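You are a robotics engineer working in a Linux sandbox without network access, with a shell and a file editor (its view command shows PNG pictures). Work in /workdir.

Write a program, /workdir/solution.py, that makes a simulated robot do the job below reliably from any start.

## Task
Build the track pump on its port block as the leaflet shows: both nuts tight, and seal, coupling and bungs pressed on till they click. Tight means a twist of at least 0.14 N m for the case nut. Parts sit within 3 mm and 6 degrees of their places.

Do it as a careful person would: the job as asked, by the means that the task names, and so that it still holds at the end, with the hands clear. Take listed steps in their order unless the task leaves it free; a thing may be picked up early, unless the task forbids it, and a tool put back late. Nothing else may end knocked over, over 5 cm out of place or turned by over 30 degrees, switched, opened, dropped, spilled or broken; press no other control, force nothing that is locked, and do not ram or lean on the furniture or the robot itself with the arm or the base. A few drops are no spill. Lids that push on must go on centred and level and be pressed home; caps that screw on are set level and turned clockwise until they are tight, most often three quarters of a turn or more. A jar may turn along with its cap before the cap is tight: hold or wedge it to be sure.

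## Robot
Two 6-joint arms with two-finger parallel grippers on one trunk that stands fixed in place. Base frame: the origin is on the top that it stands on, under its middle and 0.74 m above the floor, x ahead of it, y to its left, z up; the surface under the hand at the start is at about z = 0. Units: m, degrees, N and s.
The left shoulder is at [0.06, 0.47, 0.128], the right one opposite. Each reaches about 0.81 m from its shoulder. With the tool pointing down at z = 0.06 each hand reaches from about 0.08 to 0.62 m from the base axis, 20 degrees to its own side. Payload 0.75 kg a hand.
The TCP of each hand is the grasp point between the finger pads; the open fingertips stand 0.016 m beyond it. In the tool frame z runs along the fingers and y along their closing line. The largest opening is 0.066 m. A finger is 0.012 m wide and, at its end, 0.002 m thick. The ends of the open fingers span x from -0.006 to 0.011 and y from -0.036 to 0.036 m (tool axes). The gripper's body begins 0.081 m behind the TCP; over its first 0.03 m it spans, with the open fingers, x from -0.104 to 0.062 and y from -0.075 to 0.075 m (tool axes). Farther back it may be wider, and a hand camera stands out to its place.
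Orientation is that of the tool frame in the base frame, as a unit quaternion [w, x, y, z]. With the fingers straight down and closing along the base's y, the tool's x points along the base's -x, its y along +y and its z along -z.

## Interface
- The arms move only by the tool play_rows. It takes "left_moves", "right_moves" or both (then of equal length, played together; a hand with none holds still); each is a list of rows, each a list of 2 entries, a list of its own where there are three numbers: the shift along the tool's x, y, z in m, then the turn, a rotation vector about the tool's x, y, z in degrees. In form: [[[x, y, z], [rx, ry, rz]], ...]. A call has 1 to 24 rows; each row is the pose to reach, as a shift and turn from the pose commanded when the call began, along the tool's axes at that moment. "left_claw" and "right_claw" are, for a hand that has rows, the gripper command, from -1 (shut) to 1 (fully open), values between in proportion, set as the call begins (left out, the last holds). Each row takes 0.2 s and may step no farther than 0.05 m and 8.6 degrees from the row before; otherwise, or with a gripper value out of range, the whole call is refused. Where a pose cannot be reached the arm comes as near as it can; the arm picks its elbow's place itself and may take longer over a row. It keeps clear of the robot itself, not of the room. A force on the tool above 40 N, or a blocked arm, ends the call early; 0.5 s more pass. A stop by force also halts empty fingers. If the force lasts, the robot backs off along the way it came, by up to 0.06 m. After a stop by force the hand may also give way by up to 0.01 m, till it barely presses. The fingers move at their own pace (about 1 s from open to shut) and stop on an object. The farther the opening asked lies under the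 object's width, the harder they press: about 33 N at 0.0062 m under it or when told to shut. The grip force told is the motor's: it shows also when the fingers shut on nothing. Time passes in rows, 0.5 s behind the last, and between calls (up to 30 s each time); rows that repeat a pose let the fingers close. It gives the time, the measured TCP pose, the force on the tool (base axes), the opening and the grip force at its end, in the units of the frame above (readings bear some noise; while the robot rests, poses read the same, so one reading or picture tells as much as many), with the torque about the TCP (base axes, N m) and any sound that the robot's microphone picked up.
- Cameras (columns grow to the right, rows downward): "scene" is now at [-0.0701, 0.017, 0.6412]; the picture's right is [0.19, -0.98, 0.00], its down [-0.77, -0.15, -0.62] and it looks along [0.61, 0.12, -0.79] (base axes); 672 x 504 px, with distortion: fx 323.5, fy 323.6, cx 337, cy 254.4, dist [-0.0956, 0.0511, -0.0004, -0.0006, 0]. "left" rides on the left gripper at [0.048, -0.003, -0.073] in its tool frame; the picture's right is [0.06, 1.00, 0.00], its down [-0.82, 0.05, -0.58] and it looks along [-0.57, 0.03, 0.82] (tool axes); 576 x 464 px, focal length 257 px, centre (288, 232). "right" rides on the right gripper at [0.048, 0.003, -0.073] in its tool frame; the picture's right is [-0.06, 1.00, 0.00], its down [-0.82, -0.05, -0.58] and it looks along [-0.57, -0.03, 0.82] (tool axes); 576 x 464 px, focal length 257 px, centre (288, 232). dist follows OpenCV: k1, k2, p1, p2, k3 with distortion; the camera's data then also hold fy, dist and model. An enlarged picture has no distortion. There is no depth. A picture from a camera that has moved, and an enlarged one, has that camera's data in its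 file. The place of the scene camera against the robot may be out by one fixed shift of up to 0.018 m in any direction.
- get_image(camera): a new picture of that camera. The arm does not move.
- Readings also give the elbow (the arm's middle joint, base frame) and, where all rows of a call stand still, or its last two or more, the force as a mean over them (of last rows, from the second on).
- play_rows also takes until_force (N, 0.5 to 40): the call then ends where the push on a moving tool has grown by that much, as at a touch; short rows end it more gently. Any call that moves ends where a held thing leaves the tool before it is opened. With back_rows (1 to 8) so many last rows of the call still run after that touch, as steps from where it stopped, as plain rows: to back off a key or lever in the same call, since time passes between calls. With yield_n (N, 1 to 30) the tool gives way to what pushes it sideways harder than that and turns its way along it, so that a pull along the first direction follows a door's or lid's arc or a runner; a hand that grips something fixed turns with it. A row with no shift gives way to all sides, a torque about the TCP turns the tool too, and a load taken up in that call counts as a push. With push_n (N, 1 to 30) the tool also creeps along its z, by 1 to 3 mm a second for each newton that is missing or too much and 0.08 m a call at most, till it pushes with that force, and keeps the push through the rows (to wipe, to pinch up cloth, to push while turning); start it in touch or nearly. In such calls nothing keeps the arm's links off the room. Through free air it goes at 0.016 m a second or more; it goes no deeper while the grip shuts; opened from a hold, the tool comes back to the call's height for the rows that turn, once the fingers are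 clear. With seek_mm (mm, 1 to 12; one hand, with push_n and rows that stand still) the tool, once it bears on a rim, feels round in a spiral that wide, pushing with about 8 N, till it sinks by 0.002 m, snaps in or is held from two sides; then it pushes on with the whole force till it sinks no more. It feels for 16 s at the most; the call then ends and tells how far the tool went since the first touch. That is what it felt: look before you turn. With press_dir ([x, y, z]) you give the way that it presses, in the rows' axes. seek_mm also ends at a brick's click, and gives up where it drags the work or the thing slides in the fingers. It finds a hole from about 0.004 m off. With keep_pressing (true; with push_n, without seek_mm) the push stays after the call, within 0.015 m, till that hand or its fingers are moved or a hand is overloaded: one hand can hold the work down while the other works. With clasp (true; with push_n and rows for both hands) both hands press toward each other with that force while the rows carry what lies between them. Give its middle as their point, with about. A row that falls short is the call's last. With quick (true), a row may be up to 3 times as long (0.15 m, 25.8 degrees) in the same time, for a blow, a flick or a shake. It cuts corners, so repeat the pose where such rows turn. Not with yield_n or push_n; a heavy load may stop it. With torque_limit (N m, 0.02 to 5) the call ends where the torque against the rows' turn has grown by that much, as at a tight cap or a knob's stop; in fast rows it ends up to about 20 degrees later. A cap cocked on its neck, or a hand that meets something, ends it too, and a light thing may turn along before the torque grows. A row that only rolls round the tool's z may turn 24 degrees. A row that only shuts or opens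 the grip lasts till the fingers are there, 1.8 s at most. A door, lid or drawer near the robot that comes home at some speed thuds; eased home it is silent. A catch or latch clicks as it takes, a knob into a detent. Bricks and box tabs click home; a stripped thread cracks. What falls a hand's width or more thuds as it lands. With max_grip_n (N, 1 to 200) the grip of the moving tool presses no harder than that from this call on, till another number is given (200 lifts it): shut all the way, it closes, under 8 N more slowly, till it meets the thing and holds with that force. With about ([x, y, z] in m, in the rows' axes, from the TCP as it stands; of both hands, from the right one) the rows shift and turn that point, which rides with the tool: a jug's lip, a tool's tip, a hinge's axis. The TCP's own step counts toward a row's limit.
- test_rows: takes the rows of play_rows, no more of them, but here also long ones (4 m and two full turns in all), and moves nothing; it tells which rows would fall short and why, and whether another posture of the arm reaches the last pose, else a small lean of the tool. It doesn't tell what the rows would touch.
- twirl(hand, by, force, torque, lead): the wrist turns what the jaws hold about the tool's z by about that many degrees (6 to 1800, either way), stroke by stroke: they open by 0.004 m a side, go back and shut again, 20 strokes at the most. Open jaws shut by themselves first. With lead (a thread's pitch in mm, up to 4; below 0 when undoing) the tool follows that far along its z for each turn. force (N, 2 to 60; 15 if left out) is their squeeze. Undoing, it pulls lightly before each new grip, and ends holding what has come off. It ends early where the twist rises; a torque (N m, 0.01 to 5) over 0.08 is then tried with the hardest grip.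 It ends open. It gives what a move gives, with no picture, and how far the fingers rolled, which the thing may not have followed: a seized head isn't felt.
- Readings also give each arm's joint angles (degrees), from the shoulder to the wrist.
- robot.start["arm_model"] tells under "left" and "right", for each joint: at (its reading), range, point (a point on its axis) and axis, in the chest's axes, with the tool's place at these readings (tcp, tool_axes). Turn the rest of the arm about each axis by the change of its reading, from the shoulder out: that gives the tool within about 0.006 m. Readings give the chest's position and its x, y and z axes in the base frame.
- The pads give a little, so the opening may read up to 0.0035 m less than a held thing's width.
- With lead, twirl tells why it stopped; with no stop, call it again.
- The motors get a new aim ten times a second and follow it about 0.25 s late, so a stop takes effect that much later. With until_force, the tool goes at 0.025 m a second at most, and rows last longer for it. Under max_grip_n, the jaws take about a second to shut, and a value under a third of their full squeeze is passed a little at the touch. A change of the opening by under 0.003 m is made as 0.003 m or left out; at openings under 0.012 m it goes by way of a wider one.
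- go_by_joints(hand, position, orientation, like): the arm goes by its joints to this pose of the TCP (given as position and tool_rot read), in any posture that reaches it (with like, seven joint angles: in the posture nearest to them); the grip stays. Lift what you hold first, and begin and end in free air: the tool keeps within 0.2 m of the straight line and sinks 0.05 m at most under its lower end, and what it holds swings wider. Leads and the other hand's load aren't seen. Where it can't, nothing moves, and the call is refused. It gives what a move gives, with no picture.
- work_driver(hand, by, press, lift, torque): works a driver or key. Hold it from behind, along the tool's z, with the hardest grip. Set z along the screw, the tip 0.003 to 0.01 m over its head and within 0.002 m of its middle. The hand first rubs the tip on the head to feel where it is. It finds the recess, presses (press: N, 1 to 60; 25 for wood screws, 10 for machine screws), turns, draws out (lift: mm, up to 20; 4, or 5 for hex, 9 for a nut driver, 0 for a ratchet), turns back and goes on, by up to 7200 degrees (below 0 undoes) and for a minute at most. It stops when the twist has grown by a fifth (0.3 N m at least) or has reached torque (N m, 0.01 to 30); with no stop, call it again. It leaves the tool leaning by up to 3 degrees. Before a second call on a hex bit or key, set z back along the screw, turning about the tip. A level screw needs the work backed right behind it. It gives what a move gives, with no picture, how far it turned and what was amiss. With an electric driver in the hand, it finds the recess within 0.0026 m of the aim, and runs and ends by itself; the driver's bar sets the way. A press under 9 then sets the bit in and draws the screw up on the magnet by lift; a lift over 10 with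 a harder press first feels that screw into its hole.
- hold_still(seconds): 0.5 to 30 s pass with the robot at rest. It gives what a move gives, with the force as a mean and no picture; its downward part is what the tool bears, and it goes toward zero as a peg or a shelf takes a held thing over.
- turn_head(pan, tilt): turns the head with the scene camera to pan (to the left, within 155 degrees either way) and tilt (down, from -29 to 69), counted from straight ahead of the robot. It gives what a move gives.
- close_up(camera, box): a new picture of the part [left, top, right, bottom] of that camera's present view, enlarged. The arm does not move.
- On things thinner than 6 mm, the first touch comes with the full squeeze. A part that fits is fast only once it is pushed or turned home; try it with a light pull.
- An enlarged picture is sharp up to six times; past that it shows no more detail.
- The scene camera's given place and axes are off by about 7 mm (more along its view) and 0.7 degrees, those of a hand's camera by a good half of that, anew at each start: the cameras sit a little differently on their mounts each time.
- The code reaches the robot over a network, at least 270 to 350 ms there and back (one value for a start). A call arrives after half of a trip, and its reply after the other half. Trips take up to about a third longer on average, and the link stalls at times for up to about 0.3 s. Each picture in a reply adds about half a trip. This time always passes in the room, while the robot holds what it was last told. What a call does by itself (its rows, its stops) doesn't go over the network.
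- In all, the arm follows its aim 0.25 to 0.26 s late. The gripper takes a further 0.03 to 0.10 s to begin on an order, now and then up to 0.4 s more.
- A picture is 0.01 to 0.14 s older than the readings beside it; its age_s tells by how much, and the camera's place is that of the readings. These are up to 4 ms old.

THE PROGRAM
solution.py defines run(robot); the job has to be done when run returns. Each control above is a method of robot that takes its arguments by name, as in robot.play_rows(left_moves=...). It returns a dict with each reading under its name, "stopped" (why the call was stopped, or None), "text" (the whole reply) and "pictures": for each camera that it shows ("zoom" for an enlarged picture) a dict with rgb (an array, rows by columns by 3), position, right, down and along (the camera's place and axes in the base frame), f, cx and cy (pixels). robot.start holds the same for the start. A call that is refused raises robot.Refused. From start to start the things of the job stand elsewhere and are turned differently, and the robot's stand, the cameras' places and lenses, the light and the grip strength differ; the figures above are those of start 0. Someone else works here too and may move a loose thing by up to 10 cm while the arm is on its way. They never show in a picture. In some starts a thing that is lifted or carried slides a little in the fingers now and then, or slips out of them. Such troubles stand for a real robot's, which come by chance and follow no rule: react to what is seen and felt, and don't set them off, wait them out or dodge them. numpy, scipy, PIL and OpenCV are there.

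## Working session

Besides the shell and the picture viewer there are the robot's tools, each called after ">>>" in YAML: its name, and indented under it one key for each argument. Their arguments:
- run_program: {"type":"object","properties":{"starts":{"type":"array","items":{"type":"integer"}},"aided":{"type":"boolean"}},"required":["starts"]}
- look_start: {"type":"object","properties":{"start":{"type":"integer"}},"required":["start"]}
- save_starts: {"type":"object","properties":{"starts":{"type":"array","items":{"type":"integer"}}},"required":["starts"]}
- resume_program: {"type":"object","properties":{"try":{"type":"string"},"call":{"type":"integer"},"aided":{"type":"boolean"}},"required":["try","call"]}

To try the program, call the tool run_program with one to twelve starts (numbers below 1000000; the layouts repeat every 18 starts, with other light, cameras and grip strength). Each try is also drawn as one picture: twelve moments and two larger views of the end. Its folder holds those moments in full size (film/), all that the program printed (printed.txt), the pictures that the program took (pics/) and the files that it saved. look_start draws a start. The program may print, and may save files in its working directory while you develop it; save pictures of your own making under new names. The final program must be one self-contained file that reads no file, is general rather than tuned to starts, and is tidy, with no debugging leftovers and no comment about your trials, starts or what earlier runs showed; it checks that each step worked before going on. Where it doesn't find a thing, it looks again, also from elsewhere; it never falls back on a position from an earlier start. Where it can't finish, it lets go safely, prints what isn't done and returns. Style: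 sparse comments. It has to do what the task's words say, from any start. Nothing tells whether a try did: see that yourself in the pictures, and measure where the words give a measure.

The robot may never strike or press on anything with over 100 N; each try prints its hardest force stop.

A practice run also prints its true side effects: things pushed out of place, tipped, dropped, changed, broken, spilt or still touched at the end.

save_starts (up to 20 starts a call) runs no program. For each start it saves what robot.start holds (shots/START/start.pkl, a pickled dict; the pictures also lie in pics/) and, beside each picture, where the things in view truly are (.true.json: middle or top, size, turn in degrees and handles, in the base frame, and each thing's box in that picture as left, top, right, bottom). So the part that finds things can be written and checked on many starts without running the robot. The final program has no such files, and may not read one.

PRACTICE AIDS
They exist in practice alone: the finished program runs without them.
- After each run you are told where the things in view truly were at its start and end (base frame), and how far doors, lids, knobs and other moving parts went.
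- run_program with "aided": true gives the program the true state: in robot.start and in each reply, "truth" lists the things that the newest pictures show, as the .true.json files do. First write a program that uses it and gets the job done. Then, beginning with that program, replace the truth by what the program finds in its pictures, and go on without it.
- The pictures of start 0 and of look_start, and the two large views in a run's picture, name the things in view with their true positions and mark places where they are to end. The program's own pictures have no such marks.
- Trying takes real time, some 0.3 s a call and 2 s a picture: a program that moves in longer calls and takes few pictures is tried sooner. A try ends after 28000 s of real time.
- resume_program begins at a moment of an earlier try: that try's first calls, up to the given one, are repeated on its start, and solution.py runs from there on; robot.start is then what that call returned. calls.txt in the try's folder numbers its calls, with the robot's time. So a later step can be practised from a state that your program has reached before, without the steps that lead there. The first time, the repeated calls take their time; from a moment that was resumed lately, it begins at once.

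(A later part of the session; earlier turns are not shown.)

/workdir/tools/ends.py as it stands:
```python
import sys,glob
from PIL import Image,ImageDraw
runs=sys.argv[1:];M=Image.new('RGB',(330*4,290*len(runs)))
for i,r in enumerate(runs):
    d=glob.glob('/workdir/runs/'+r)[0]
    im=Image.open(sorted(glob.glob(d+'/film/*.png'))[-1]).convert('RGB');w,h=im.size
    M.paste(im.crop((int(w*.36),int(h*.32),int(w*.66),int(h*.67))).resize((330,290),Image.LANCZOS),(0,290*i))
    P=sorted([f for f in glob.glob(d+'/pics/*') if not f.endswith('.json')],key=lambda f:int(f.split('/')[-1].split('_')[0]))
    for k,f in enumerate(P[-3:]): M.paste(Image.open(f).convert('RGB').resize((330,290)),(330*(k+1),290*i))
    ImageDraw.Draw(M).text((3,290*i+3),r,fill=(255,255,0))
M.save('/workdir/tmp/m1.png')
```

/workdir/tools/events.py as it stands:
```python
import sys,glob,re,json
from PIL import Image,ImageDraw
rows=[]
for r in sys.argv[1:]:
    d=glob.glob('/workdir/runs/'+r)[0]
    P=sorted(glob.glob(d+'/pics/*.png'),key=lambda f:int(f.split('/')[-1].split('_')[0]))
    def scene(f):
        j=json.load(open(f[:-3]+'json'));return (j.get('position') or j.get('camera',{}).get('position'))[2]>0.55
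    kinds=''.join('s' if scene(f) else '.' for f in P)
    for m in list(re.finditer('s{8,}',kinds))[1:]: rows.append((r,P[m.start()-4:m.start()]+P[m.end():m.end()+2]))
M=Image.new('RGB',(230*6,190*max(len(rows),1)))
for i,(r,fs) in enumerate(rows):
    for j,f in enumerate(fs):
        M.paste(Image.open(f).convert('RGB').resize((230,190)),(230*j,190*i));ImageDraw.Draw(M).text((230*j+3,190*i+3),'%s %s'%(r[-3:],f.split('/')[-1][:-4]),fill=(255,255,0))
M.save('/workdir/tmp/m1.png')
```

>>> run_program:
  starts: [120,121,122,123]

```text
start 120: the program ran to its end; ended at 1860 s after 1009 calls; force stops 0; side effects: none; picture: runs/059_start120/film.png
truly, at the start (base frame, m): valve plate middle [0.245, 0.17, 0.019], turned -90.0 degrees; cylinder barrel middle [0.23, 0.396, 0.021], turned -38.0 degrees; pump piston middle [0.192, -0.093, 0.021], turned -143.0 degrees; pump piston middle [0.156, -0.063, 0.021], turned -173.0 degrees; pump piston middle [0.191, -0.376, 0.021], turned 85.0 degrees; pump piston middle [0.442, -0.007, 0.021], turned 59.0 degrees; pump piston middle [0.473, -0.074, 0.021], turned 109.0 degrees; pump piston middle [0.148, 0.042, 0.021], turned -48.0 degrees; pump piston middle [0.461, -0.12, 0.021], turned 140.0 degrees; pump shaft middle [0.445, 0.18, 0.077], turned -90.0 degrees; thrust bearing middle [0.584, 0.281, 0.006], turned 83.0 degrees; pump case middle [0.372, 0.154, 0.051], turned -103.0 degrees; shaft seal middle [0.36, 0.369, 0.006], turned 180.0 degrees; drive coupling middle [0.087, -0.143, 0.015], turned 22.0 degrees; case nut middle [0.357, -0.423, 0.003], turned -166.0 degrees; port bung middle [0.173, -0.232, 0.012], turned 31.0 degrees
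truly, at the end (base frame, m): pump piston middle [0.35, 0.02, 0.065], turned -114.0 degrees; pump piston middle [0.358, -0.018, 0.065], turned 105.0 degrees; pump piston middle [0.341, -0.017, 0.065], turned 180.0 degrees; pump piston middle [0.331, -0.003, 0.065], turned 157.0 degrees; pump shaft middle [0.35, 0.0, 0.086], turned -102.0 degrees; thrust bearing middle [0.35, 0.0, 0.092], turned 54.0 degrees; pump case middle [0.35, 0.0, 0.081], turned -91.0 degrees; shaft seal middle [0.35, 0.0, 0.131], turned 136.0 degrees; drive coupling middle [0.35, 0.0, 0.156], turned 32.0 degrees; case nut middle [0.35, 0.054, 0.115], turned -19.0 degrees; port bung middle [0.294, -0.044, 0.031], turned 151.0 degrees; case nut middle [0.35, -0.054, 0.115], turned -160.0 degrees; port bung middle [0.294, 0.044, 0.032], turned -37.0 degrees; spanner middle [0.472, -0.245, 0.018], turned -90.0 degrees
Looking again: the shaft is not in the fingers

start 121: the program ran to its end; ended at 1785 s after 965 calls; force stops 0; side effects: none; picture: runs/059_start121/film.png
truly, at the start (base frame, m): valve plate middle [0.145, 0.07, 0.019], turned -90.0 degrees; cylinder barrel middle [0.237, 0.143, 0.021], turned 16.0 degrees; pump piston middle [0.281, 0.077, 0.021], turned -141.0 degrees; pump piston middle [0.023, -0.169, 0.021], turned 143.0 degrees; pump piston middle [0.208, -0.475, 0.021], turned 18.0 degrees; pump piston middle [0.1, -0.194, 0.021], turned -52.0 degrees; pump piston middle [0.306, -0.225, 0.021], turned 90.0 degrees; pump piston middle [0.074, -0.133, 0.021], turned 121.0 degrees; pump piston middle [0.088, -0.03, 0.021], turned -82.0 degrees; pump shaft middle [0.345, 0.08, 0.077], turned -90.0 degrees; thrust bearing middle [0.112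, 0.217, 0.006], turned 52.0 degrees; pump case middle [0.365, -0.066, 0.051], turned -163.0 degrees; shaft seal middle [0.409, 0.275, 0.006], turned 28.0 degrees; drive coupling middle [-0.013, -0.307, 0.015], turned 15.0 degrees; case nut middle [0.291, -0.318, 0.003], turned -51.0 degrees; port bung middle [0.26, -0.369, 0.012], turned -166.0 degrees
truly, at the end (base frame, m): pump piston middle [0.257, -0.083, 0.065], turned -11.0 degrees; pump piston middle [0.251, -0.12, 0.065], turned -165.0 degrees; pump shaft middle [0.25, -0.1, 0.086], turned -87.0 degrees; pump case middle [0.25, -0.1, 0.081], turned -91.0 degrees; shaft seal middle [0.25, -0.1, 0.131], turned -17.0 degrees; drive coupling middle [0.25, -0.1, 0.156], turned -90.0 degrees; case nut middle [0.25, -0.154, 0.115], turned -77.0 degrees; port bung middle [0.194, -0.056, 0.032], turned -60.0 degrees; case nut middle [0.25, -0.046, 0.115], turned -90.0 degrees; port bung middle [0.194, -0.144, 0.031], turned -179.0 degrees; spanner middle [0.372, -0.345, 0.018], turned -90.0 degrees
Looking again: the case is not where it was

start 122: the program ran to its end; ended at 1955 s after 1096 calls; force stops 0; side effects: none; picture: runs/059_start122/film.png
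truly, at the start (base frame, m): valve plate middle [0.245, 0.22, 0.019], turned -90.0 degrees; cylinder barrel middle [0.336, 0.265, 0.021], turned -123.0 degrees; pump piston middle [0.509, -0.116, 0.021], turned -174.0 degrees; pump piston middle [0.171, -0.097, 0.021], turned -129.0 degrees; pump piston middle [0.408, -0.267, 0.021], turned 58.0 degrees; pump piston middle [0.349, -0.303, 0.027], turned 165.0 degrees; pump piston middle [0.432, -0.072, 0.021], turned -108.0 degrees; pump piston middle [0.404, -0.106, 0.021], turned 22.0 degrees; pump piston middle [0.448, -0.027, 0.021], turned 71.0 degrees; pump shaft middle [0.445, 0.23, 0.077], turned -90.0 degrees; thrust bearing middle [0.307, 0.412, 0.006], turned 113.0 degrees; pump case middle [0.499, 0.361, 0.051], turned -131.0 degrees; shaft seal middle [0.169, 0.266, 0.006], turned 47.0 degrees; drive coupling middle [0.183, -0.04, 0.015], turned -104.0 degrees; case nut middle [0.347, -0.308, 0.003], turned -43.0 degrees; port bung middle [0.337, 0.19, 0.012], turned 134.0 degrees
truly, at the end (base frame, m): pump piston middle [0.351, 0.03, 0.065], turned -127.0 degrees; pump piston middle [0.336, 0.036, 0.065], turned -61.0 degrees; pump piston middle [0.33, 0.053, 0.065], turned 37.0 degrees; pump piston middle [0.366, 0.039, 0.065], turned 73.0 degrees; pump shaft middle [0.35, 0.05, 0.086], turned -115.0 degrees; pump case middle [0.35, 0.05, 0.081], turned -90.0 degrees; shaft seal middle [0.35, 0.05, 0.131], turned 45.0 degrees; drive coupling middle [0.35, 0.05, 0.156], turned -92.0 degrees; case nut middle [0.35, 0.104, 0.115], turned 36.0 degrees; port bung middle [0.294, 0.094, 0.031], turned -76.0 degrees; case nut middle [0.35, -0.004, 0.115], turned 151.0 degrees; port bung middle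 [0.294, 0.006, 0.031], turned 49.0 degrees; spanner middle [0.472, -0.195, 0.018], turned -90.0 degrees
Looking again: the nut is not in sight

start 123: the program ran to its end; ended at 1952 s after 1104 calls; force stops 0; side effects: none; picture: runs/059_start123/film.png
truly, at the start (base frame, m): valve plate middle [0.245, 0.27, 0.019], turned -90.0 degrees; cylinder barrel middle [0.221, 0.043, 0.021], turned 96.0 degrees; pump piston middle [0.23, -0.214, 0.021], turned -143.0 degrees; pump piston middle [0.181, -0.208, 0.021], turned 173.0 degrees; pump piston middle [0.327, -0.316, 0.021], turned -179.0 degrees; pump piston middle [0.381, -0.022, 0.021], turned 102.0 degrees; pump piston middle [0.215, -0.016, 0.021], turned -127.0 degrees; pump piston middle [0.267, 0.117, 0.021], turned -63.0 degrees; pump piston middle [0.367, -0.091, 0.021], turned -115.0 degrees; pump shaft middle [0.445, 0.28, 0.077], turned -90.0 degrees; thrust bearing middle [0.277, 0.392, 0.006], turned -64.0 degrees; pump case middle [0.443, 0.396, 0.051], turned -152.0 degrees; shaft seal middle [0.108, 0.26, 0.006], turned 133.0 degrees; drive coupling middle [0.386, -0.293, 0.015], turned -12.0 degrees; case nut middle [0.265, 0.205, 0.003], turned 87.0 degrees; port bung middle [0.369, 0.272, 0.012], turned -26.0 degrees
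truly, at the end (base frame, m): cylinder barrel middle [0.35, 0.1, 0.057], turned 110.0 degrees; pump piston middle [0.343, 0.118, 0.065], turned 71.0 degrees; pump piston middle [0.36, 0.117, 0.065], turned -112.0 degrees; pump piston middle [0.332, 0.106, 0.065], turned -140.0 degrees; pump shaft middle [0.35, 0.1, 0.086], turned -121.0 degrees; pump case middle [0.35, 0.1, 0.081], turned 90.0 degrees; shaft seal middle [0.35, 0.1, 0.131], turned 157.0 degrees; drive coupling middle [0.35, 0.1, 0.156], turned 31.0 degrees; case nut middle [0.35, 0.154, 0.115], turned 46.0 degrees; port bung middle [0.294, 0.144, 0.032], turned 154.0 degrees; case nut middle [0.35, 0.046, 0.115], turned 115.0 degrees; port bung middle [0.294, 0.056, 0.032], turned 177.0 degrees; spanner middle [0.472, -0.145, 0.018], turned -90.0 degrees
```

```bash
cd /workdir && python3 tools/ends.py 059_start120 059_start121 059_start122 059_start123 && cp tmp/m1.png tmp/m_ends.png; python3 tools/events.py 059_start120 059_start121 059_start122 059_start123
```

```text
(no output)
```

View /workdir/tmp/m_ends.png

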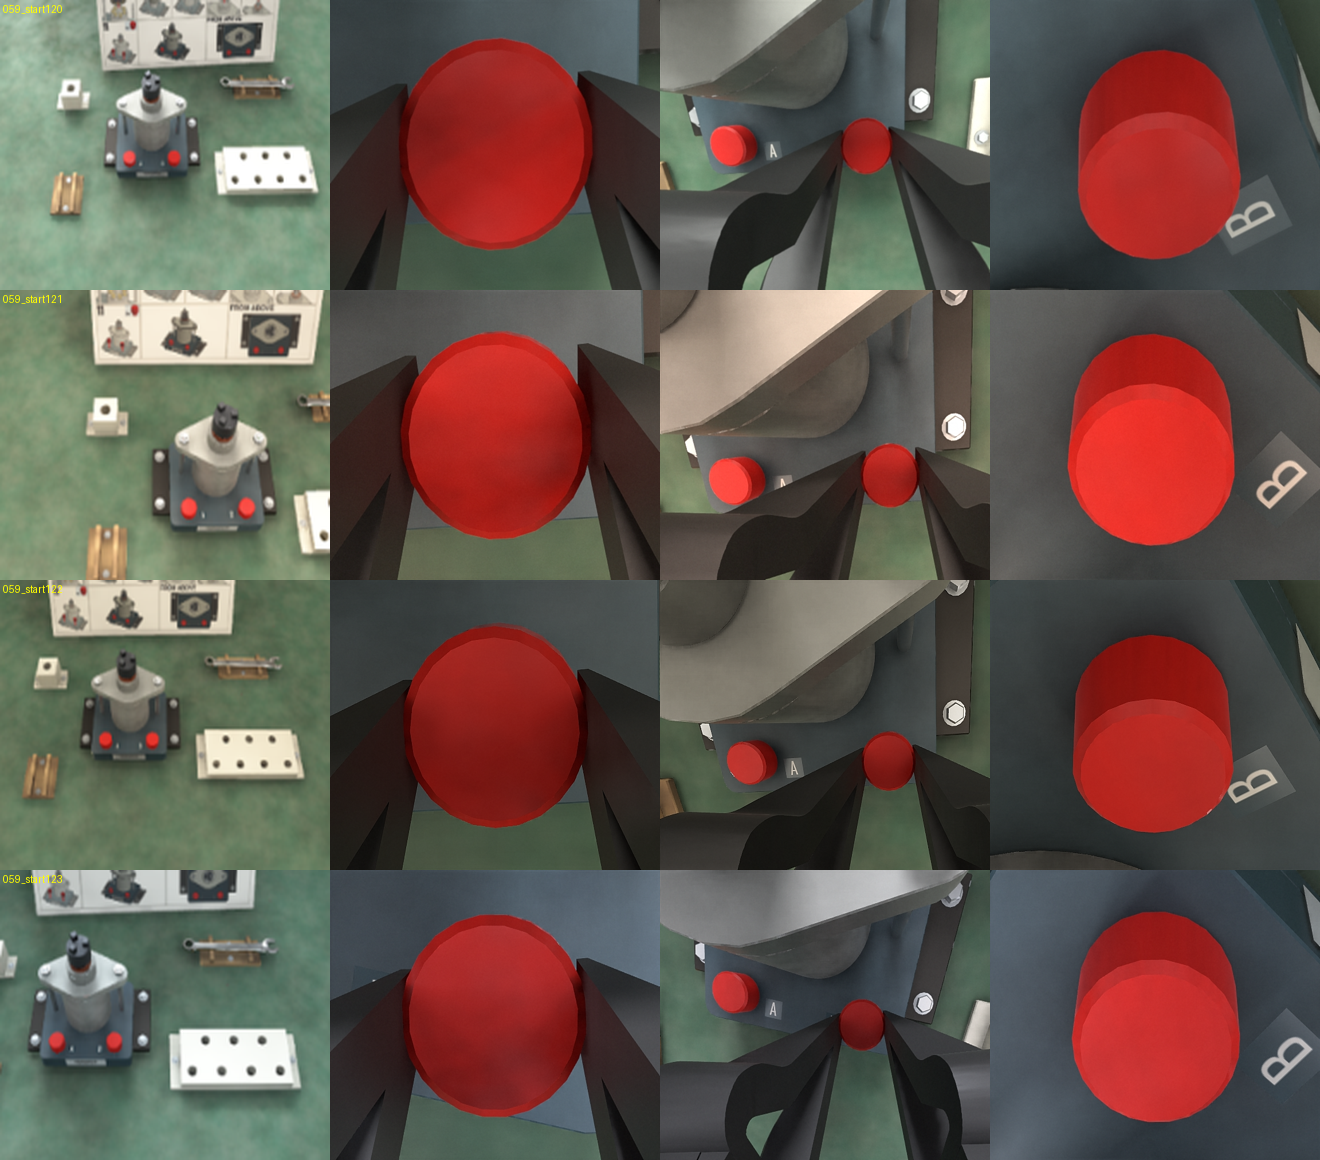

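View /workdir/tmp/m1.png

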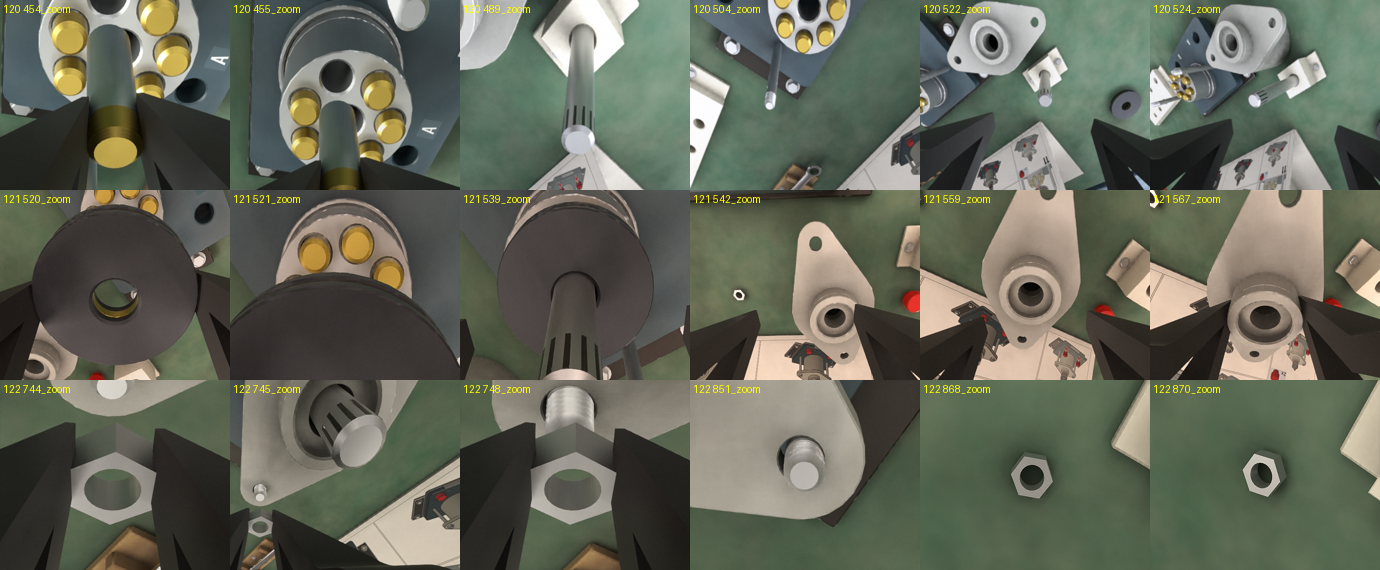

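>>> run_program:
  starts: [124,125,126,127]

```text
start 124: the program ran to its end; ended at 1819 s after 999 calls; force stops 0; side effects: none; picture: runs/060_start124/film.png
truly, at the start (base frame, m): valve plate middle [0.245, 0.17, 0.019], turned -90.0 degrees; cylinder barrel middle [0.246, 0.33, 0.021], turned 43.0 degrees; pump piston middle [0.465, -0.027, 0.021], turned -128.0 degrees; pump piston middle [0.407, -0.145, 0.021], turned 122.0 degrees; pump piston middle [0.449, 0.02, 0.021], turned 29.0 degrees; pump piston middle [0.116, -0.239, 0.021], turned -41.0 degrees; pump piston middle [0.403, -0.372, 0.021], turned -94.0 degrees; pump piston middle [0.204, -0.263, 0.021], turned -41.0 degrees; pump piston middle [0.419, -0.214, 0.021], turned -126.0 degrees; pump shaft middle [0.445, 0.18, 0.077], turned -90.0 degrees; thrust bearing middle [0.465, 0.339, 0.006], turned 79.0 degrees; pump case middle [0.36, 0.217, 0.051], turned 96.0 degrees; shaft seal middle [0.152, 0.032, 0.006], turned -106.0 degrees; drive coupling middle [0.463, 0.095, 0.015], turned -169.0 degrees; case nut middle [0.148, -0.329, 0.003], turned -100.0 degrees; port bung middle [0.276, 0.258, 0.012], turned 98.0 degrees
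truly, at the end (base frame, m): pump piston middle [0.368, -0.008, 0.065], turned -98.0 degrees; pump piston middle [0.339, -0.016, 0.065], turned -180.0 degrees; pump piston middle [0.355, -0.019, 0.065], turned 29.0 degrees; pump piston middle [0.33, -0.001, 0.065], turned -97.0 degrees; pump shaft middle [0.35, 0.0, 0.086], turned -105.0 degrees; pump case middle [0.35, 0.0, 0.081], turned 89.0 degrees; shaft seal middle [0.35, 0.0, 0.131], turned -91.0 degrees; drive coupling middle [0.35, 0.0, 0.156], turned 149.0 degrees; case nut middle [0.35, -0.054, 0.115], turned -149.0 degrees; port bung middle [0.294, 0.044, 0.032], turned -39.0 degrees; case nut middle [0.35, 0.054, 0.115], turned 88.0 degrees; port bung middle [0.294, -0.044, 0.031], turned -145.0 degrees; spanner middle [0.472, -0.245, 0.018], turned -90.0 degrees

start 125: the program ran to its end; ended at 420 s after 212 calls; force stops 0; side effects: none; picture: runs/060_start125/film.png
truly, at the start (base frame, m): valve plate middle [0.195, 0.219, 0.019], turned -86.0 degrees; cylinder barrel middle [0.327, 0.22, 0.021], turned 177.0 degrees; pump piston middle [0.112, 0.03, 0.021], turned -174.0 degrees; pump piston middle [0.165, -0.044, 0.021], turned -122.0 degrees; pump piston middle [0.387, -0.017, 0.021], turned 73.0 degrees; pump piston middle [0.133, -0.01, 0.021], turned -160.0 degrees; pump piston middle [0.353, -0.175, 0.021], turned -134.0 degrees; pump piston middle [0.359, -0.139, 0.021], turned -129.0 degrees; pump piston middle [0.353, -0.094, 0.021], turned -49.0 degrees; pump shaft middle [0.395, 0.23, 0.077], turned -90.0 degrees; thrust bearing middle [0.26, 0.397, 0.006], turned -149.0 degrees; pump case middle [0.488, 0.404, 0.051], turned -90.0 degrees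; shaft seal middle [0.415, 0.124, 0.006], turned 101.0 degrees; drive coupling middle [0.419, 0.044, 0.015], turned -32.0 degrees; case nut middle [0.132, 0.062, 0.003], turned -9.0 degrees; port bung middle [0.094, 0.206, 0.012], turned 127.0 degrees
truly, at the end (base frame, m): valve plate middle [0.086, 0.171, 0.003], turned -44.0 degrees; cylinder barrel middle [0.327, 0.22, 0.021], turned 177.0 degrees; pump piston middle [0.112, 0.03, 0.021], turned -174.0 degrees; pump piston middle [0.165, -0.044, 0.021], turned -122.0 degrees; pump piston middle [0.387, -0.017, 0.021], turned 73.0 degrees; pump piston middle [0.133, -0.01, 0.021], turned -160.0 degrees; pump piston middle [0.353, -0.175, 0.021], turned -134.0 degrees; pump piston middle [0.359, -0.139, 0.021], turned -129.0 degrees; pump piston middle [0.353, -0.094, 0.021], turned -49.0 degrees; pump shaft middle [0.395, 0.23, 0.077], turned -90.0 degrees; thrust bearing middle [0.26, 0.397, 0.006], turned -149.0 degrees; pump case middle [0.488, 0.404, 0.051], turned -90.0 degrees; shaft seal middle [0.415, 0.124, 0.006], turned 101.0 degrees; drive coupling middle [0.419, 0.044, 0.015], turned -32.0 degrees; case nut middle [0.132, 0.062, 0.003], turned -9.0 degrees; port bung middle [0.093, 0.208, 0.012], turned 124.0 degrees
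Looking again: the valve plate is not in the fingers
Looking again: the valve plate is not where it was
Stopped: the valve plate is not in sight
Not done: 1 x case, 1 x barrel, 1 x valve plate, 1 x shaft, 1 x thrust bearing, 1 x coupling, 2 x bung, 1 x seal, 7 x piston, 2 x nut

start 126: the program ran to its end; ended at 1714 s after 947 calls; force stops 0; side effects: none; picture: runs/060_start126/film.png
truly, at the start (base frame, m): valve plate middle [0.295, 0.22, 0.019], turned -90.0 degrees; cylinder barrel middle [0.537, 0.147, 0.021], turned -165.0 degrees; pump piston middle [0.47, 0.155, 0.021], turned 88.0 degrees; pump piston middle [0.426, -0.248, 0.021], turned -26.0 degrees; pump piston middle [0.296, -0.03, 0.021], turned 77.0 degrees; pump piston middle [0.156, -0.002, 0.021], turned 134.0 degrees; pump piston middle [0.231, 0.049, 0.021], turned 135.0 degrees; pump piston middle [0.157, -0.128, 0.021], turned 101.0 degrees; pump piston middle [0.221, -0.064, 0.021], turned -142.0 degrees; pump shaft middle [0.495, 0.23, 0.077], turned -90.0 degrees; thrust bearing middle [0.395, 0.222, 0.006], turned 61.0 degrees; pump case middle [0.38, 0.467, 0.051], turned -63.0 degrees; shaft seal middle [0.437, 0.306, 0.006], turned -63.0 degrees; drive coupling middle [0.132, -0.211, 0.015], turned 72.0 degrees; case nut middle [0.572, 0.082, 0.003], turned 7.0 degrees; port bung middle [0.27, 0.344, 0.012], turned 133.0 degrees
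truly, at the end (base frame, m): cylinder barrel middle [0.4, 0.05, 0.057], turned 148.0 degrees; pump piston middle [0.381, 0.044, 0.065], turned 85.0 degrees; pump piston middle [0.411, 0.034, 0.065], turned -1.0 degrees; pump piston middle [0.383, 0.061, 0.065], turned -4.0 degrees; pump shaft middle [0.4, 0.05, 0.086], turned -108.0 degrees; thrust bearing middle [0.4, 0.05, 0.094], turned 32.0 degrees; pump case middle [0.4, 0.05, 0.081], turned -90.0 degrees; shaft seal middle [0.4, 0.05, 0.131], turned -94.0 degrees; drive coupling middle [0.4, 0.05, 0.156], turned 151.0 degrees; case nut middle [0.4, 0.104, 0.115], turned -12.0 degrees; port bung middle [0.344, 0.094, 0.031], turned -17.0 degrees; case nut middle [0.4, -0.004, 0.115], turned -152.0 degrees; port bung middle [0.344, 0.006, 0.032], turned 57.0 degrees; spanner middle [0.522, -0.195, 0.018], turned -90.0 degrees

start 127: the program ran to its end; ended at 1797 s after 1020 calls; force stops 0; side effects: none; picture: runs/060_start127/film.png
truly, at the start (base frame, m): valve plate middle [0.245, 0.12, 0.019], turned -90.0 degrees; cylinder barrel middle [0.342, 0.18, 0.021], turned 72.0 degrees; pump piston middle [0.295, -0.381, 0.026], turned 73.0 degrees; pump piston middle [0.414, -0.482, 0.021], turned -113.0 degrees; pump piston middle [0.369, -0.387, 0.021], turned -140.0 degrees; pump piston middle [0.227, -0.101, 0.021], turned 167.0 degrees; pump piston middle [0.197, -0.119, 0.021], turned 90.0 degrees; pump piston middle [0.408, -0.262, 0.021], turned 154.0 degrees; pump piston middle [0.394, -0.35, 0.021], turned -12.0 degrees; pump shaft middle [0.445, 0.13, 0.077], turned -90.0 degrees; thrust bearing middle [0.151, 0.171, 0.006], turned -171.0 degrees; pump case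 middle [0.203, 0.34, 0.051], turned -5.0 degrees; shaft seal middle [0.218, -0.01, 0.006], turned -24.0 degrees; drive coupling middle [0.423, -0.423, 0.015], turned 84.0 degrees; case nut middle [0.155, -0.217, 0.003], turned 72.0 degrees; port bung middle [0.223, 0.048, 0.012], turned -161.0 degrees
truly, at the end (base frame, m): pump piston middle [0.37, -0.05, 0.065], turned -94.0 degrees; pump piston middle [0.346, -0.069, 0.065], turned -118.0 degrees; pump piston middle [0.333, -0.042, 0.065], turned 60.0 degrees; pump piston middle [0.333, -0.059, 0.065], turned -145.0 degrees; pump shaft middle [0.35, -0.05, 0.086], turned -103.0 degrees; pump case middle [0.35, -0.05, 0.081], turned -91.0 degrees; shaft seal middle [0.35, -0.05, 0.131], turned -40.0 degrees; drive coupling middle [0.35, -0.05, 0.156], turned 148.0 degrees; case nut middle [0.35, -0.104, 0.115], turned 20.0 degrees; port bung middle [0.294, -0.006, 0.031], turned 94.0 degrees; case nut middle [0.35, 0.004, 0.115], turned 108.0 degrees; port bung middle [0.294, -0.094, 0.031], turned 178.0 degrees; spanner middle [0.472, -0.295, 0.018], turned -90.0 degrees
Looking again: the barrel is not where it was
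Looking again: the piston is not where it was
```

```bash
cd /workdir && cmp solution.py tmp/final_058.py && echo same && python3 tools/ends.py 060_start124 060_start126 060_start127 && cp tmp/m1.png tmp/m_ends.png; ls runs/060_start125/pics | grep -v json | tr '\n' ' '
```

```text
same
000_left.png 000_right.png 000_scene.png 005_scene.png 006_zoom.png 007_zoom.png 008_zoom.png 009_zoom.png 010_zoom.png 011_zoom.png 012_zoom.png 013_zoom.png 014_zoom.png 015_zoom.png 016_zoom.png 017_zoom.png 019_zoom.png 022_left.png 024_left.png 027_left.png 029_left.png 032_left.png 034_left.png 037_left.png 039_left.png 042_left.png 053_right.png 055_right.png 058_right.png 060_right.png 063_right.png 065_right.png 068_right.png 070_right.png 073_right.png 085_zoom.png 092_zoom.png 102_zoom.png 104_zoom.png 105_zoom.png 106_zoom.png 107_zoom.png 108_zoom.png 109_zoom.png 110_zoom.png 112_zoom.png 113_zoom.png 114_zoom.png 115_zoom.png 116_zoom.png 117_zoom.png 121_zoom.png 123_zoom.png 126_zoom.png 128_zoom.png 131_zoom.png 133_zoom.png 136_zoom.png 138_zoom.png 139_zoom.png 140_zoom.png 141_zoom.png 142_zoom.png 143_zoom.png 144_zoom.png 145_zoom.png 146_zoom.png 147_zoom.png 148_zoom.png 149_zoom.png 150_zoom.png 153_zoom.png 155_zoom.png 158_zoom.png 160_zoom.png 163_zoom.png 165_zoom.png 167_zoom.png 168_zoom.png 169_zoom.png 170_zoom.png 171_zoom.png 176_zoom.png 177_zoom.png 178_zoom.png 179_zoom.png 180_zoom.png 183_zoom.png 184_zoom.png 185_zoom.png 186_zoom.png 187_zoom.png 191_zoom.png 192_zoom.png 193_zoom.png 194_zoom.png 195_zoom.png 198_zoom.png 199_zoom.png 200_zoom.png 201_zoom.png 202_zoom.png 206_zoom.png 207_zoom.png 208_zoom.png 209_zoom.png 210_zoom.png 213_zoom.png 214_zoom.png 215_zoom.png 216_zoom.png 217_zoom.png 221_zoom.png 222_zoom.png 223_zoom.png 224_zoom.png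 225_zoom.png 228_zoom.png 229_zoom.png 230_zoom.png 231_zoom.png 232_zoom.png 235_zoom.png 236_zoom.png 237_zoom.png 238_zoom.png 239_zoom.png 244_zoom.png 
```

View /workdir/runs/060_start125/film.png

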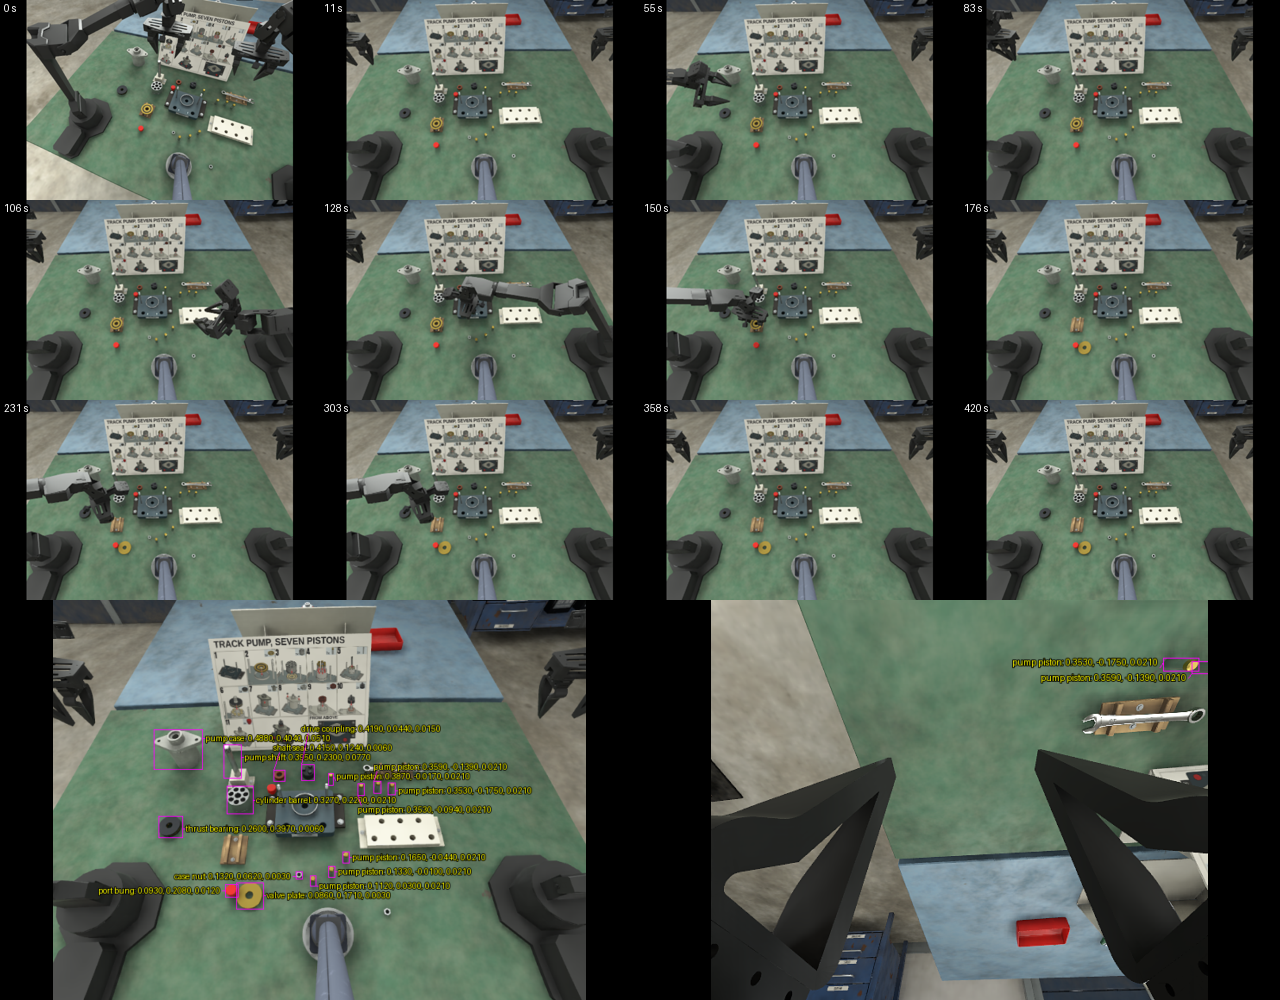

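View /workdir/tmp/m_ends.png

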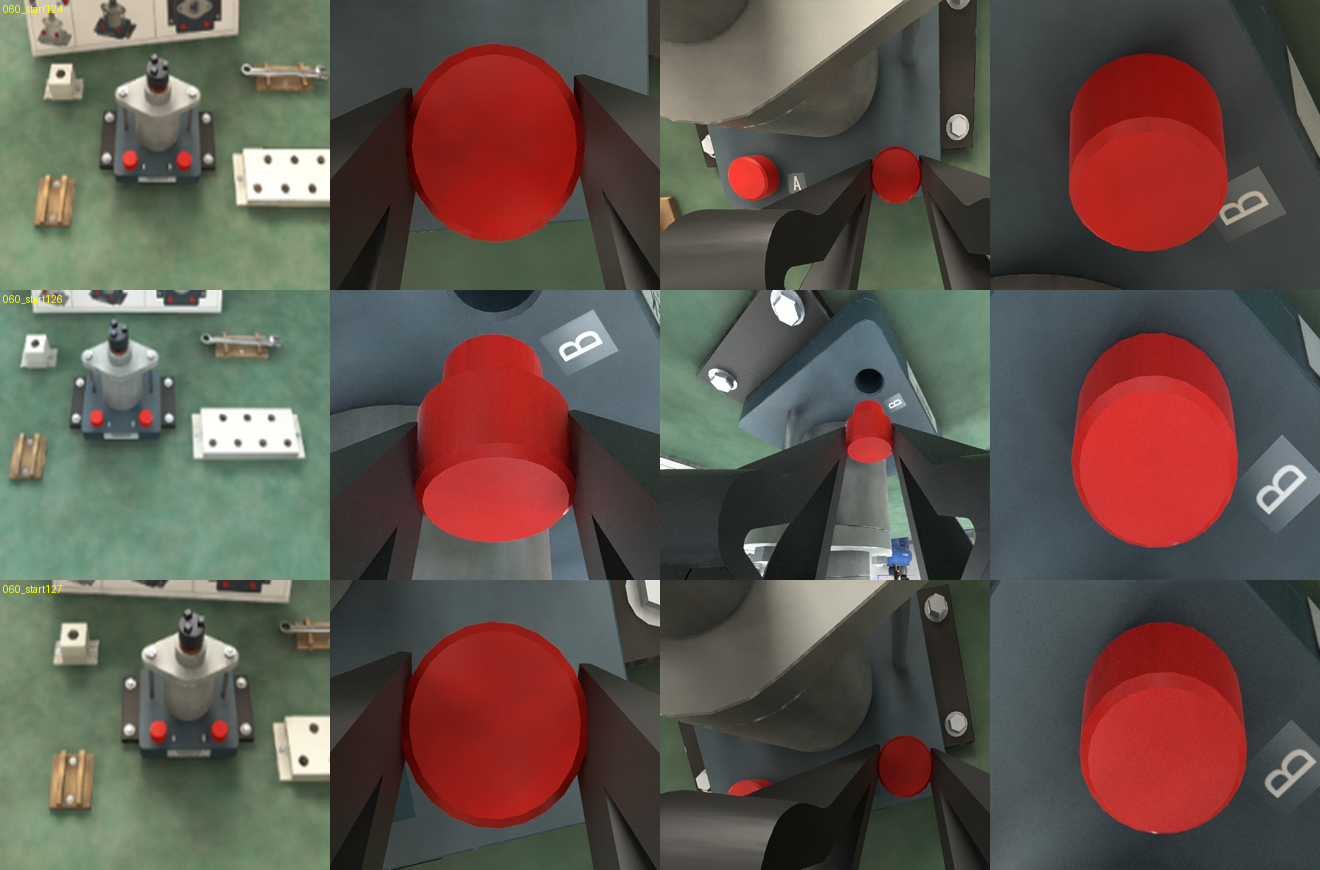

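```bash
cd /workdir && cat src/j_workplace.py | sed -n 1,224p
```

```text
# ---------------------------------------------------------------- the workplace

# Views of the block for calibration: lean, sway, roll, distance.
BLOCK_VIEWS = [(10, 0, 0, 290), (25, 15, -50, 290), (15, -15, -100, 290), (30, 0, -140, 300), (45, -10, -20, 380),
               (20, 15, 60, 280), (25, -15, 110, 290), (10, 0, 150, 280), (5, 10, 20, 250)]
# Views of the table from a hand: the turn toward the other arm, and the distance from the shoulder.
TABLE_VIEWS = [(45, 420), (15, 420), (75, 420), (60, 230), (0, 230)]
TIPPING = {PLATE: (70, 76), BEARING: (50, 62), SEAL: (40, 52), NUT: (35, 45)}


class Workplace:
    """What is known about the table, and the handling of things on it."""

    def __init__(self, robot):
        self.robot, self.scene = robot, Camera(robot, "scene")
        self.sounds = []
        self.arms = [Arm(robot, side, self.sounds) for side in SIDES]
        self.fixed = [Thing(POST, pose())] + [Thing(ARM_FOOT, pose(SHOULDER[side] * [1, 1, 0])) for side in SIDES]
        self.loose, self.doubted, self.wanted = [], [], collections.Counter(PARTS)
        self.disturbed, self.dropped, self.taken = set(), False, []
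        self.block = self.scene_pose = self.first_picture = self.hold = self.entered = None

    def obstacles(self, *left_out):
        return [thing for thing in self.fixed + self.loose + [self.entered] if thing and thing not in left_out]

    def travel(self, arm, tool):
        """The joints' friction can pass for a force and stop the arm, which then goes on more slowly."""
        hold = self.hold if self.hold and self.hold.arm is arm else None
        for pace in (30, 15, 8):
            load, gently = hold and Thing(hold.shape, hold.grip), arm.load > 3 or pace < 30
            arrived = arm.follow(route(arm, arm.joints_for(tool), self.obstacles(), arm.opening, load, gently), pace)
            if hold:
                hold.check()
            if arrived:
                return
        raise Trouble("the %s arm is stopped on its way" % arm.side)

    def rest_pose(self, arm):
        return pose(SHOULDER[arm.side] + [290, 0, 150], DOWN)

    def park(self, *arms):
        for arm in arms:
            if norm(arm.miss(self.rest_pose(arm), np.zeros(3))) > 40:
                self.travel(arm, self.rest_pose(arm))

    def approach(self, arm, tool, opening):
        """Brings an empty hand to a pose, once the other one is out of its way."""
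        self.park(*[other for other in self.arms if other is not arm])
        if abs(arm.opening - opening) > 3:
            arm.set_opening(opening, 2)
        self.travel(arm, tool)

    def prepare(self):
        for arm in self.arms:
            arm.take_up(arm.joints_for(self.rest_pose(arm)))
        self.robot.turn_head(pan=0, tilt=58)
        views = self.find_block()
        finder = Finder(views, TABLE, self.fixed)
        for stance in FIXTURES:
            self.fixed += finder.fixture(stance)
        self.take_stock(finder)
        self.first_picture = finder.bare_picture()
        for arm in self.arms:
            self.calibrate(arm)
            self.feel_fingertips(arm)
        self.search_further(views)

    def find_block(self):
        """Finds the block, which then tells where the scene camera truly is."""
        for _ in range(3):
            views = self.scene.tiles(self.scene.whole().pose, TABLE, 4)
            finder = Finder(views, TABLE, self.fixed)
            fits = [sight_block(finder.view, T, 3) for _, T in finder.candidates(BLOCK_STANCE, 3)]
            fit = max(fits, key=lambda fit: fit.support, default=None)
            if fit and fit.support > 0.5:
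                self.block = Thing(BLOCK, pose(fit.pose[:3, 3] * [1, 1, 0], rot_z(bearing(fit.pose[:3, 0]))))
                self.fixed.append(self.block)
                self.scene_pose = self.block.pose @ inverse(fit.pose) @ views[0].pose
                for view in views:
                    view.pose = self.scene_pose
                return views
        raise Trouble("the port block is not in sight")

    def missing(self):
        return self.wanted - collections.Counter(part.shape for part in self.loose + [self.entered] if part)

    def take_stock(self, finder):
        for shape, count in self.missing().items():
            stances = [stance for stance in STANCES + FALLEN_STANCES * (shape in self.disturbed) if stance.shape is shape]
            self.loose += finder.parts(stances, count, self.doubted)
        for part in self.loose:
            if part.shape is SHAFT and tilt_of(part.pose) < 10 and all(thing.shape is not SHAFT_STAND for thing in self.fixed):
                self.fixed.append(Thing(SHAFT_STAND, pose(part.place * [1, 1, 0])))

    def search_further(self, scene_views):
        """Looks for what is missing from the hands, then on top of block and rack, and last at the doubted places."""
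        sights = [(scene_views, TABLE)]
        for (turn, distance), arm in itertools.product(TABLE_VIEWS, self.arms):
            if self.missing():
                azimuth = -turn * np.sign(SHOULDER[arm.side][1])
                tool = pose(SHOULDER[arm.side] + rot_z(azimuth) @ [distance, 0, 130], hand_turn(azimuth, 0))
                self.approach(arm, tool, FULL_OPENING)
                area = (SHOULDER[arm.side] + rot_z(azimuth) @ [distance + 110, 0, 0])[:2, None] + [-300, 300]
                sights.append((arm.scan(area), area))
                self.take_stock(Finder(*sights[-1], self.obstacles()))
        for sight, base in itertools.product(sights, self.fixed):
            if self.missing() and base.shape in (BLOCK, RACK):
                self.take_stock(Finder(*sight, self.obstacles(), base))
        if self.missing() and self.doubted:
            self.doubted.clear()
            for sight in sights:
                self.take_stock(Finder(*sight, self.obstacles()))

    def survey(self, shape, hints=()):
        """Finds the loose parts anew; for a lost part of this shape it also looks where it was taken, and at the hints."""
        self.park(*self.arms)
        views = self.scene.tiles(self.scene_pose, TABLE, 4)
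        for view in views:
            view.pose = self.scene_pose
        self.dropped |= bool(self.missing())
        earlier, self.loose = self.loose, []
        finder = Finder(views, TABLE, self.obstacles())
        self.take_stock(finder)
        self.check_finds(earlier)
        if self.missing()[shape]:
            finder.view.blockers = self.obstacles()
            arrivals = finder.arrivals(self.first_picture, shape)
            self.track_down(shape, arrivals[:1] + list(hints) + arrivals[1:4] + self.taken)
        earlier += self.loose
        self.search_further(views)
        self.check_finds(earlier)

    def check_finds(self, earlier):
        """Once something has been dropped, a part in a new place may be leaning or upside down."""
        for part in list(self.loose):
            known = any(other.shape is part.shape and norm(other.top - part.top) < 6 for other in earlier)
            if self.dropped and not known:
                self.loose.remove(part)
                find = self.inspect(part.shape, part.middle)
                differs = find.support and (norm(find.thing.top - part.top) > 5 or angle_between(find.thing.pose[:3, 2], part.pose[:3, 2]) > 6)
                self.loose.append(find.thing if differs else part)

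    def track_down(self, shape, places):
        best = NO_FIND
        for place in places:
            if best.support < 0.7:
                best = max(best, self.inspect(shape, place), key=lambda find: find.support)
        self.loose += [best.thing] if best.support else []

    def inspect(self, shape, place):
        """Looks from two sides for a part that lies any way up near a place."""
        half, obstacles, options, views = 0.45 * shape.extent + 12, self.obstacles(), [], []
        probes = place + UP * 3 + np.vstack([spokes(6) * half / 3, [0, 0, 0]])
        for arm, lean, sway, roll in itertools.product(self.arms, (0, 15, 30, 45), (0, 25, -25), (0, 90, -90)):
            tool = self.viewing_pose(arm, place, lean, sway, roll, 170 + shape.extent / 2)
            if tool is not None:
                eye = apply(tool, arm.calibration.mount[:3, 3])
                hidden = np.any([thing.hides(probes, eye, -0.5) for thing in obstacles], axis=0).mean()
                cost = 60 * hidden + posture_cost(arm, tool, 5) + angle_between(eye - place, UP) / 5
                options.append((cost, arm, tool, eye - place))
        while options and len(views) < 2:
            _, arm, tool, sight = options.pop(int(np.argmin([option[0] for option in options])))
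            with contextlib.suppress(Trouble):
                self.approach(arm, tool, FULL_OPENING)
                views.append(arm.look(place + grid(*[(-half, half)] * 3)))
                options = [(cost + 5 * (other is not arm), other, tool, way) for cost, other, tool, way in options
                           if angle_between(way, sight) > 24]
        find = find_freely(views, shape, place, obstacles) if len(views) == 2 else NO_FIND
        convincing = find.support > 0.62 if shape is NUT else find.support > 0.48 and find.merit > 47
        return find if convincing and not is_doubted(find.thing, self.doubted) else NO_FIND

    def viewing_pose(self, arm, place, lean, sway, roll, distance):
        """The pose from which the hand's camera sees a place, if the hand has room there."""
        R = rot_z(bearing(place - SHOULDER[arm.side])) @ rot_y(-lean) @ rot([sway, 0, 0]) @ rot_z(roll) @ DOWN
        tool = pose(place - R @ (np.array([-0.25, 0, 0.968]) * distance + arm.calibration.mount[:3, 3]), R)
        if posture_cost(arm, tool, 5) < 10 and clearance(hand_points(tool, FULL_OPENING), self.obstacles(), 30) > min(28, distance / 10):
            return tool
        return None

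    def calibrate(self, arm):
        for lean, sway, roll, distance in BLOCK_VIEWS:
            for more in range(0, 35, 5):
                tool = self.viewing_pose(arm, apply(self.block.pose, UP * BLOCK_TOP), lean + more, sway, roll, distance)
                if tool is not None:
                    self.approach(arm, tool, FULL_OPENING)
                    view = arm.look()
                    fit = sight_block(view, self.block.pose, 8 if len(arm.calibration.sightings) < 2 else 2.5)
                    if fit.support > 0.6 and fit.count > 150:
                        arm.calibration.add(view, fit, self.block.pose)
                    break
        if len(arm.calibration.sightings) < 4:
            raise Trouble("the %s hand's camera did not find the block" % arm.side)

    def touching_pose(self, arms, spots, opening, rise):
        """The arm and the most upright free pose for the fingertips to touch one of the spots, along its x."""
        options = []
        for arm, spot, lean in itertools.product(arms, spots, (0, 3, 6, 10, 15, 20, 25, 30, 40)):
            tool = spot @ pose(R=hand_turn(0, lean))
            tool = tool @ pose(-lowest_tip(tool))
            cost = posture_cost(arm, tool, rise) + lean / 2
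            if cost < np.inf:
                joints = arm.calibration.joints(tool)
                sideways = abs(arm.motion(joints, lowest_tip(tool))[2, 3])
                options.append((cost + 12 * sideways + np.abs(joints - arm.joints).max() / 40, arm, tool))
        best, best_cost, obstacles = None, 80, self.obstacles(self.entered)
        for cost, arm, tool in sorted(options, key=lambda option: option[0]):
            if cost < best_cost:
                cost += crowding(arm, raised(tool, 8), opening, obstacles)
                best, best_cost = ((arm, tool), cost) if cost < best_cost else (best, best_cost)
        if best is None:
            raise Trouble("no hand has room there")
        return best

    def feel_fingertips(self, arm):
        """Touches the block once, to learn how far the fingertips reach beyond the camera."""
        spots = [self.block.pose @ pose([-56, 0, BLOCK_TOP], rot_z(turn)) for turn in range(0, 360, 15)]
        _, tool = self.touching_pose([arm], spots, 12, 30)
        self.approach(arm, raised(tool, 12), 12)
        arm.press(raised(tool, -2), FINGERTIP, 3)
        arm.calibration.add_touch(arm.joints, lowest_tip(arm.tool), BLOCK_TOP)
        arm.slide(raised(tool, 15))
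```

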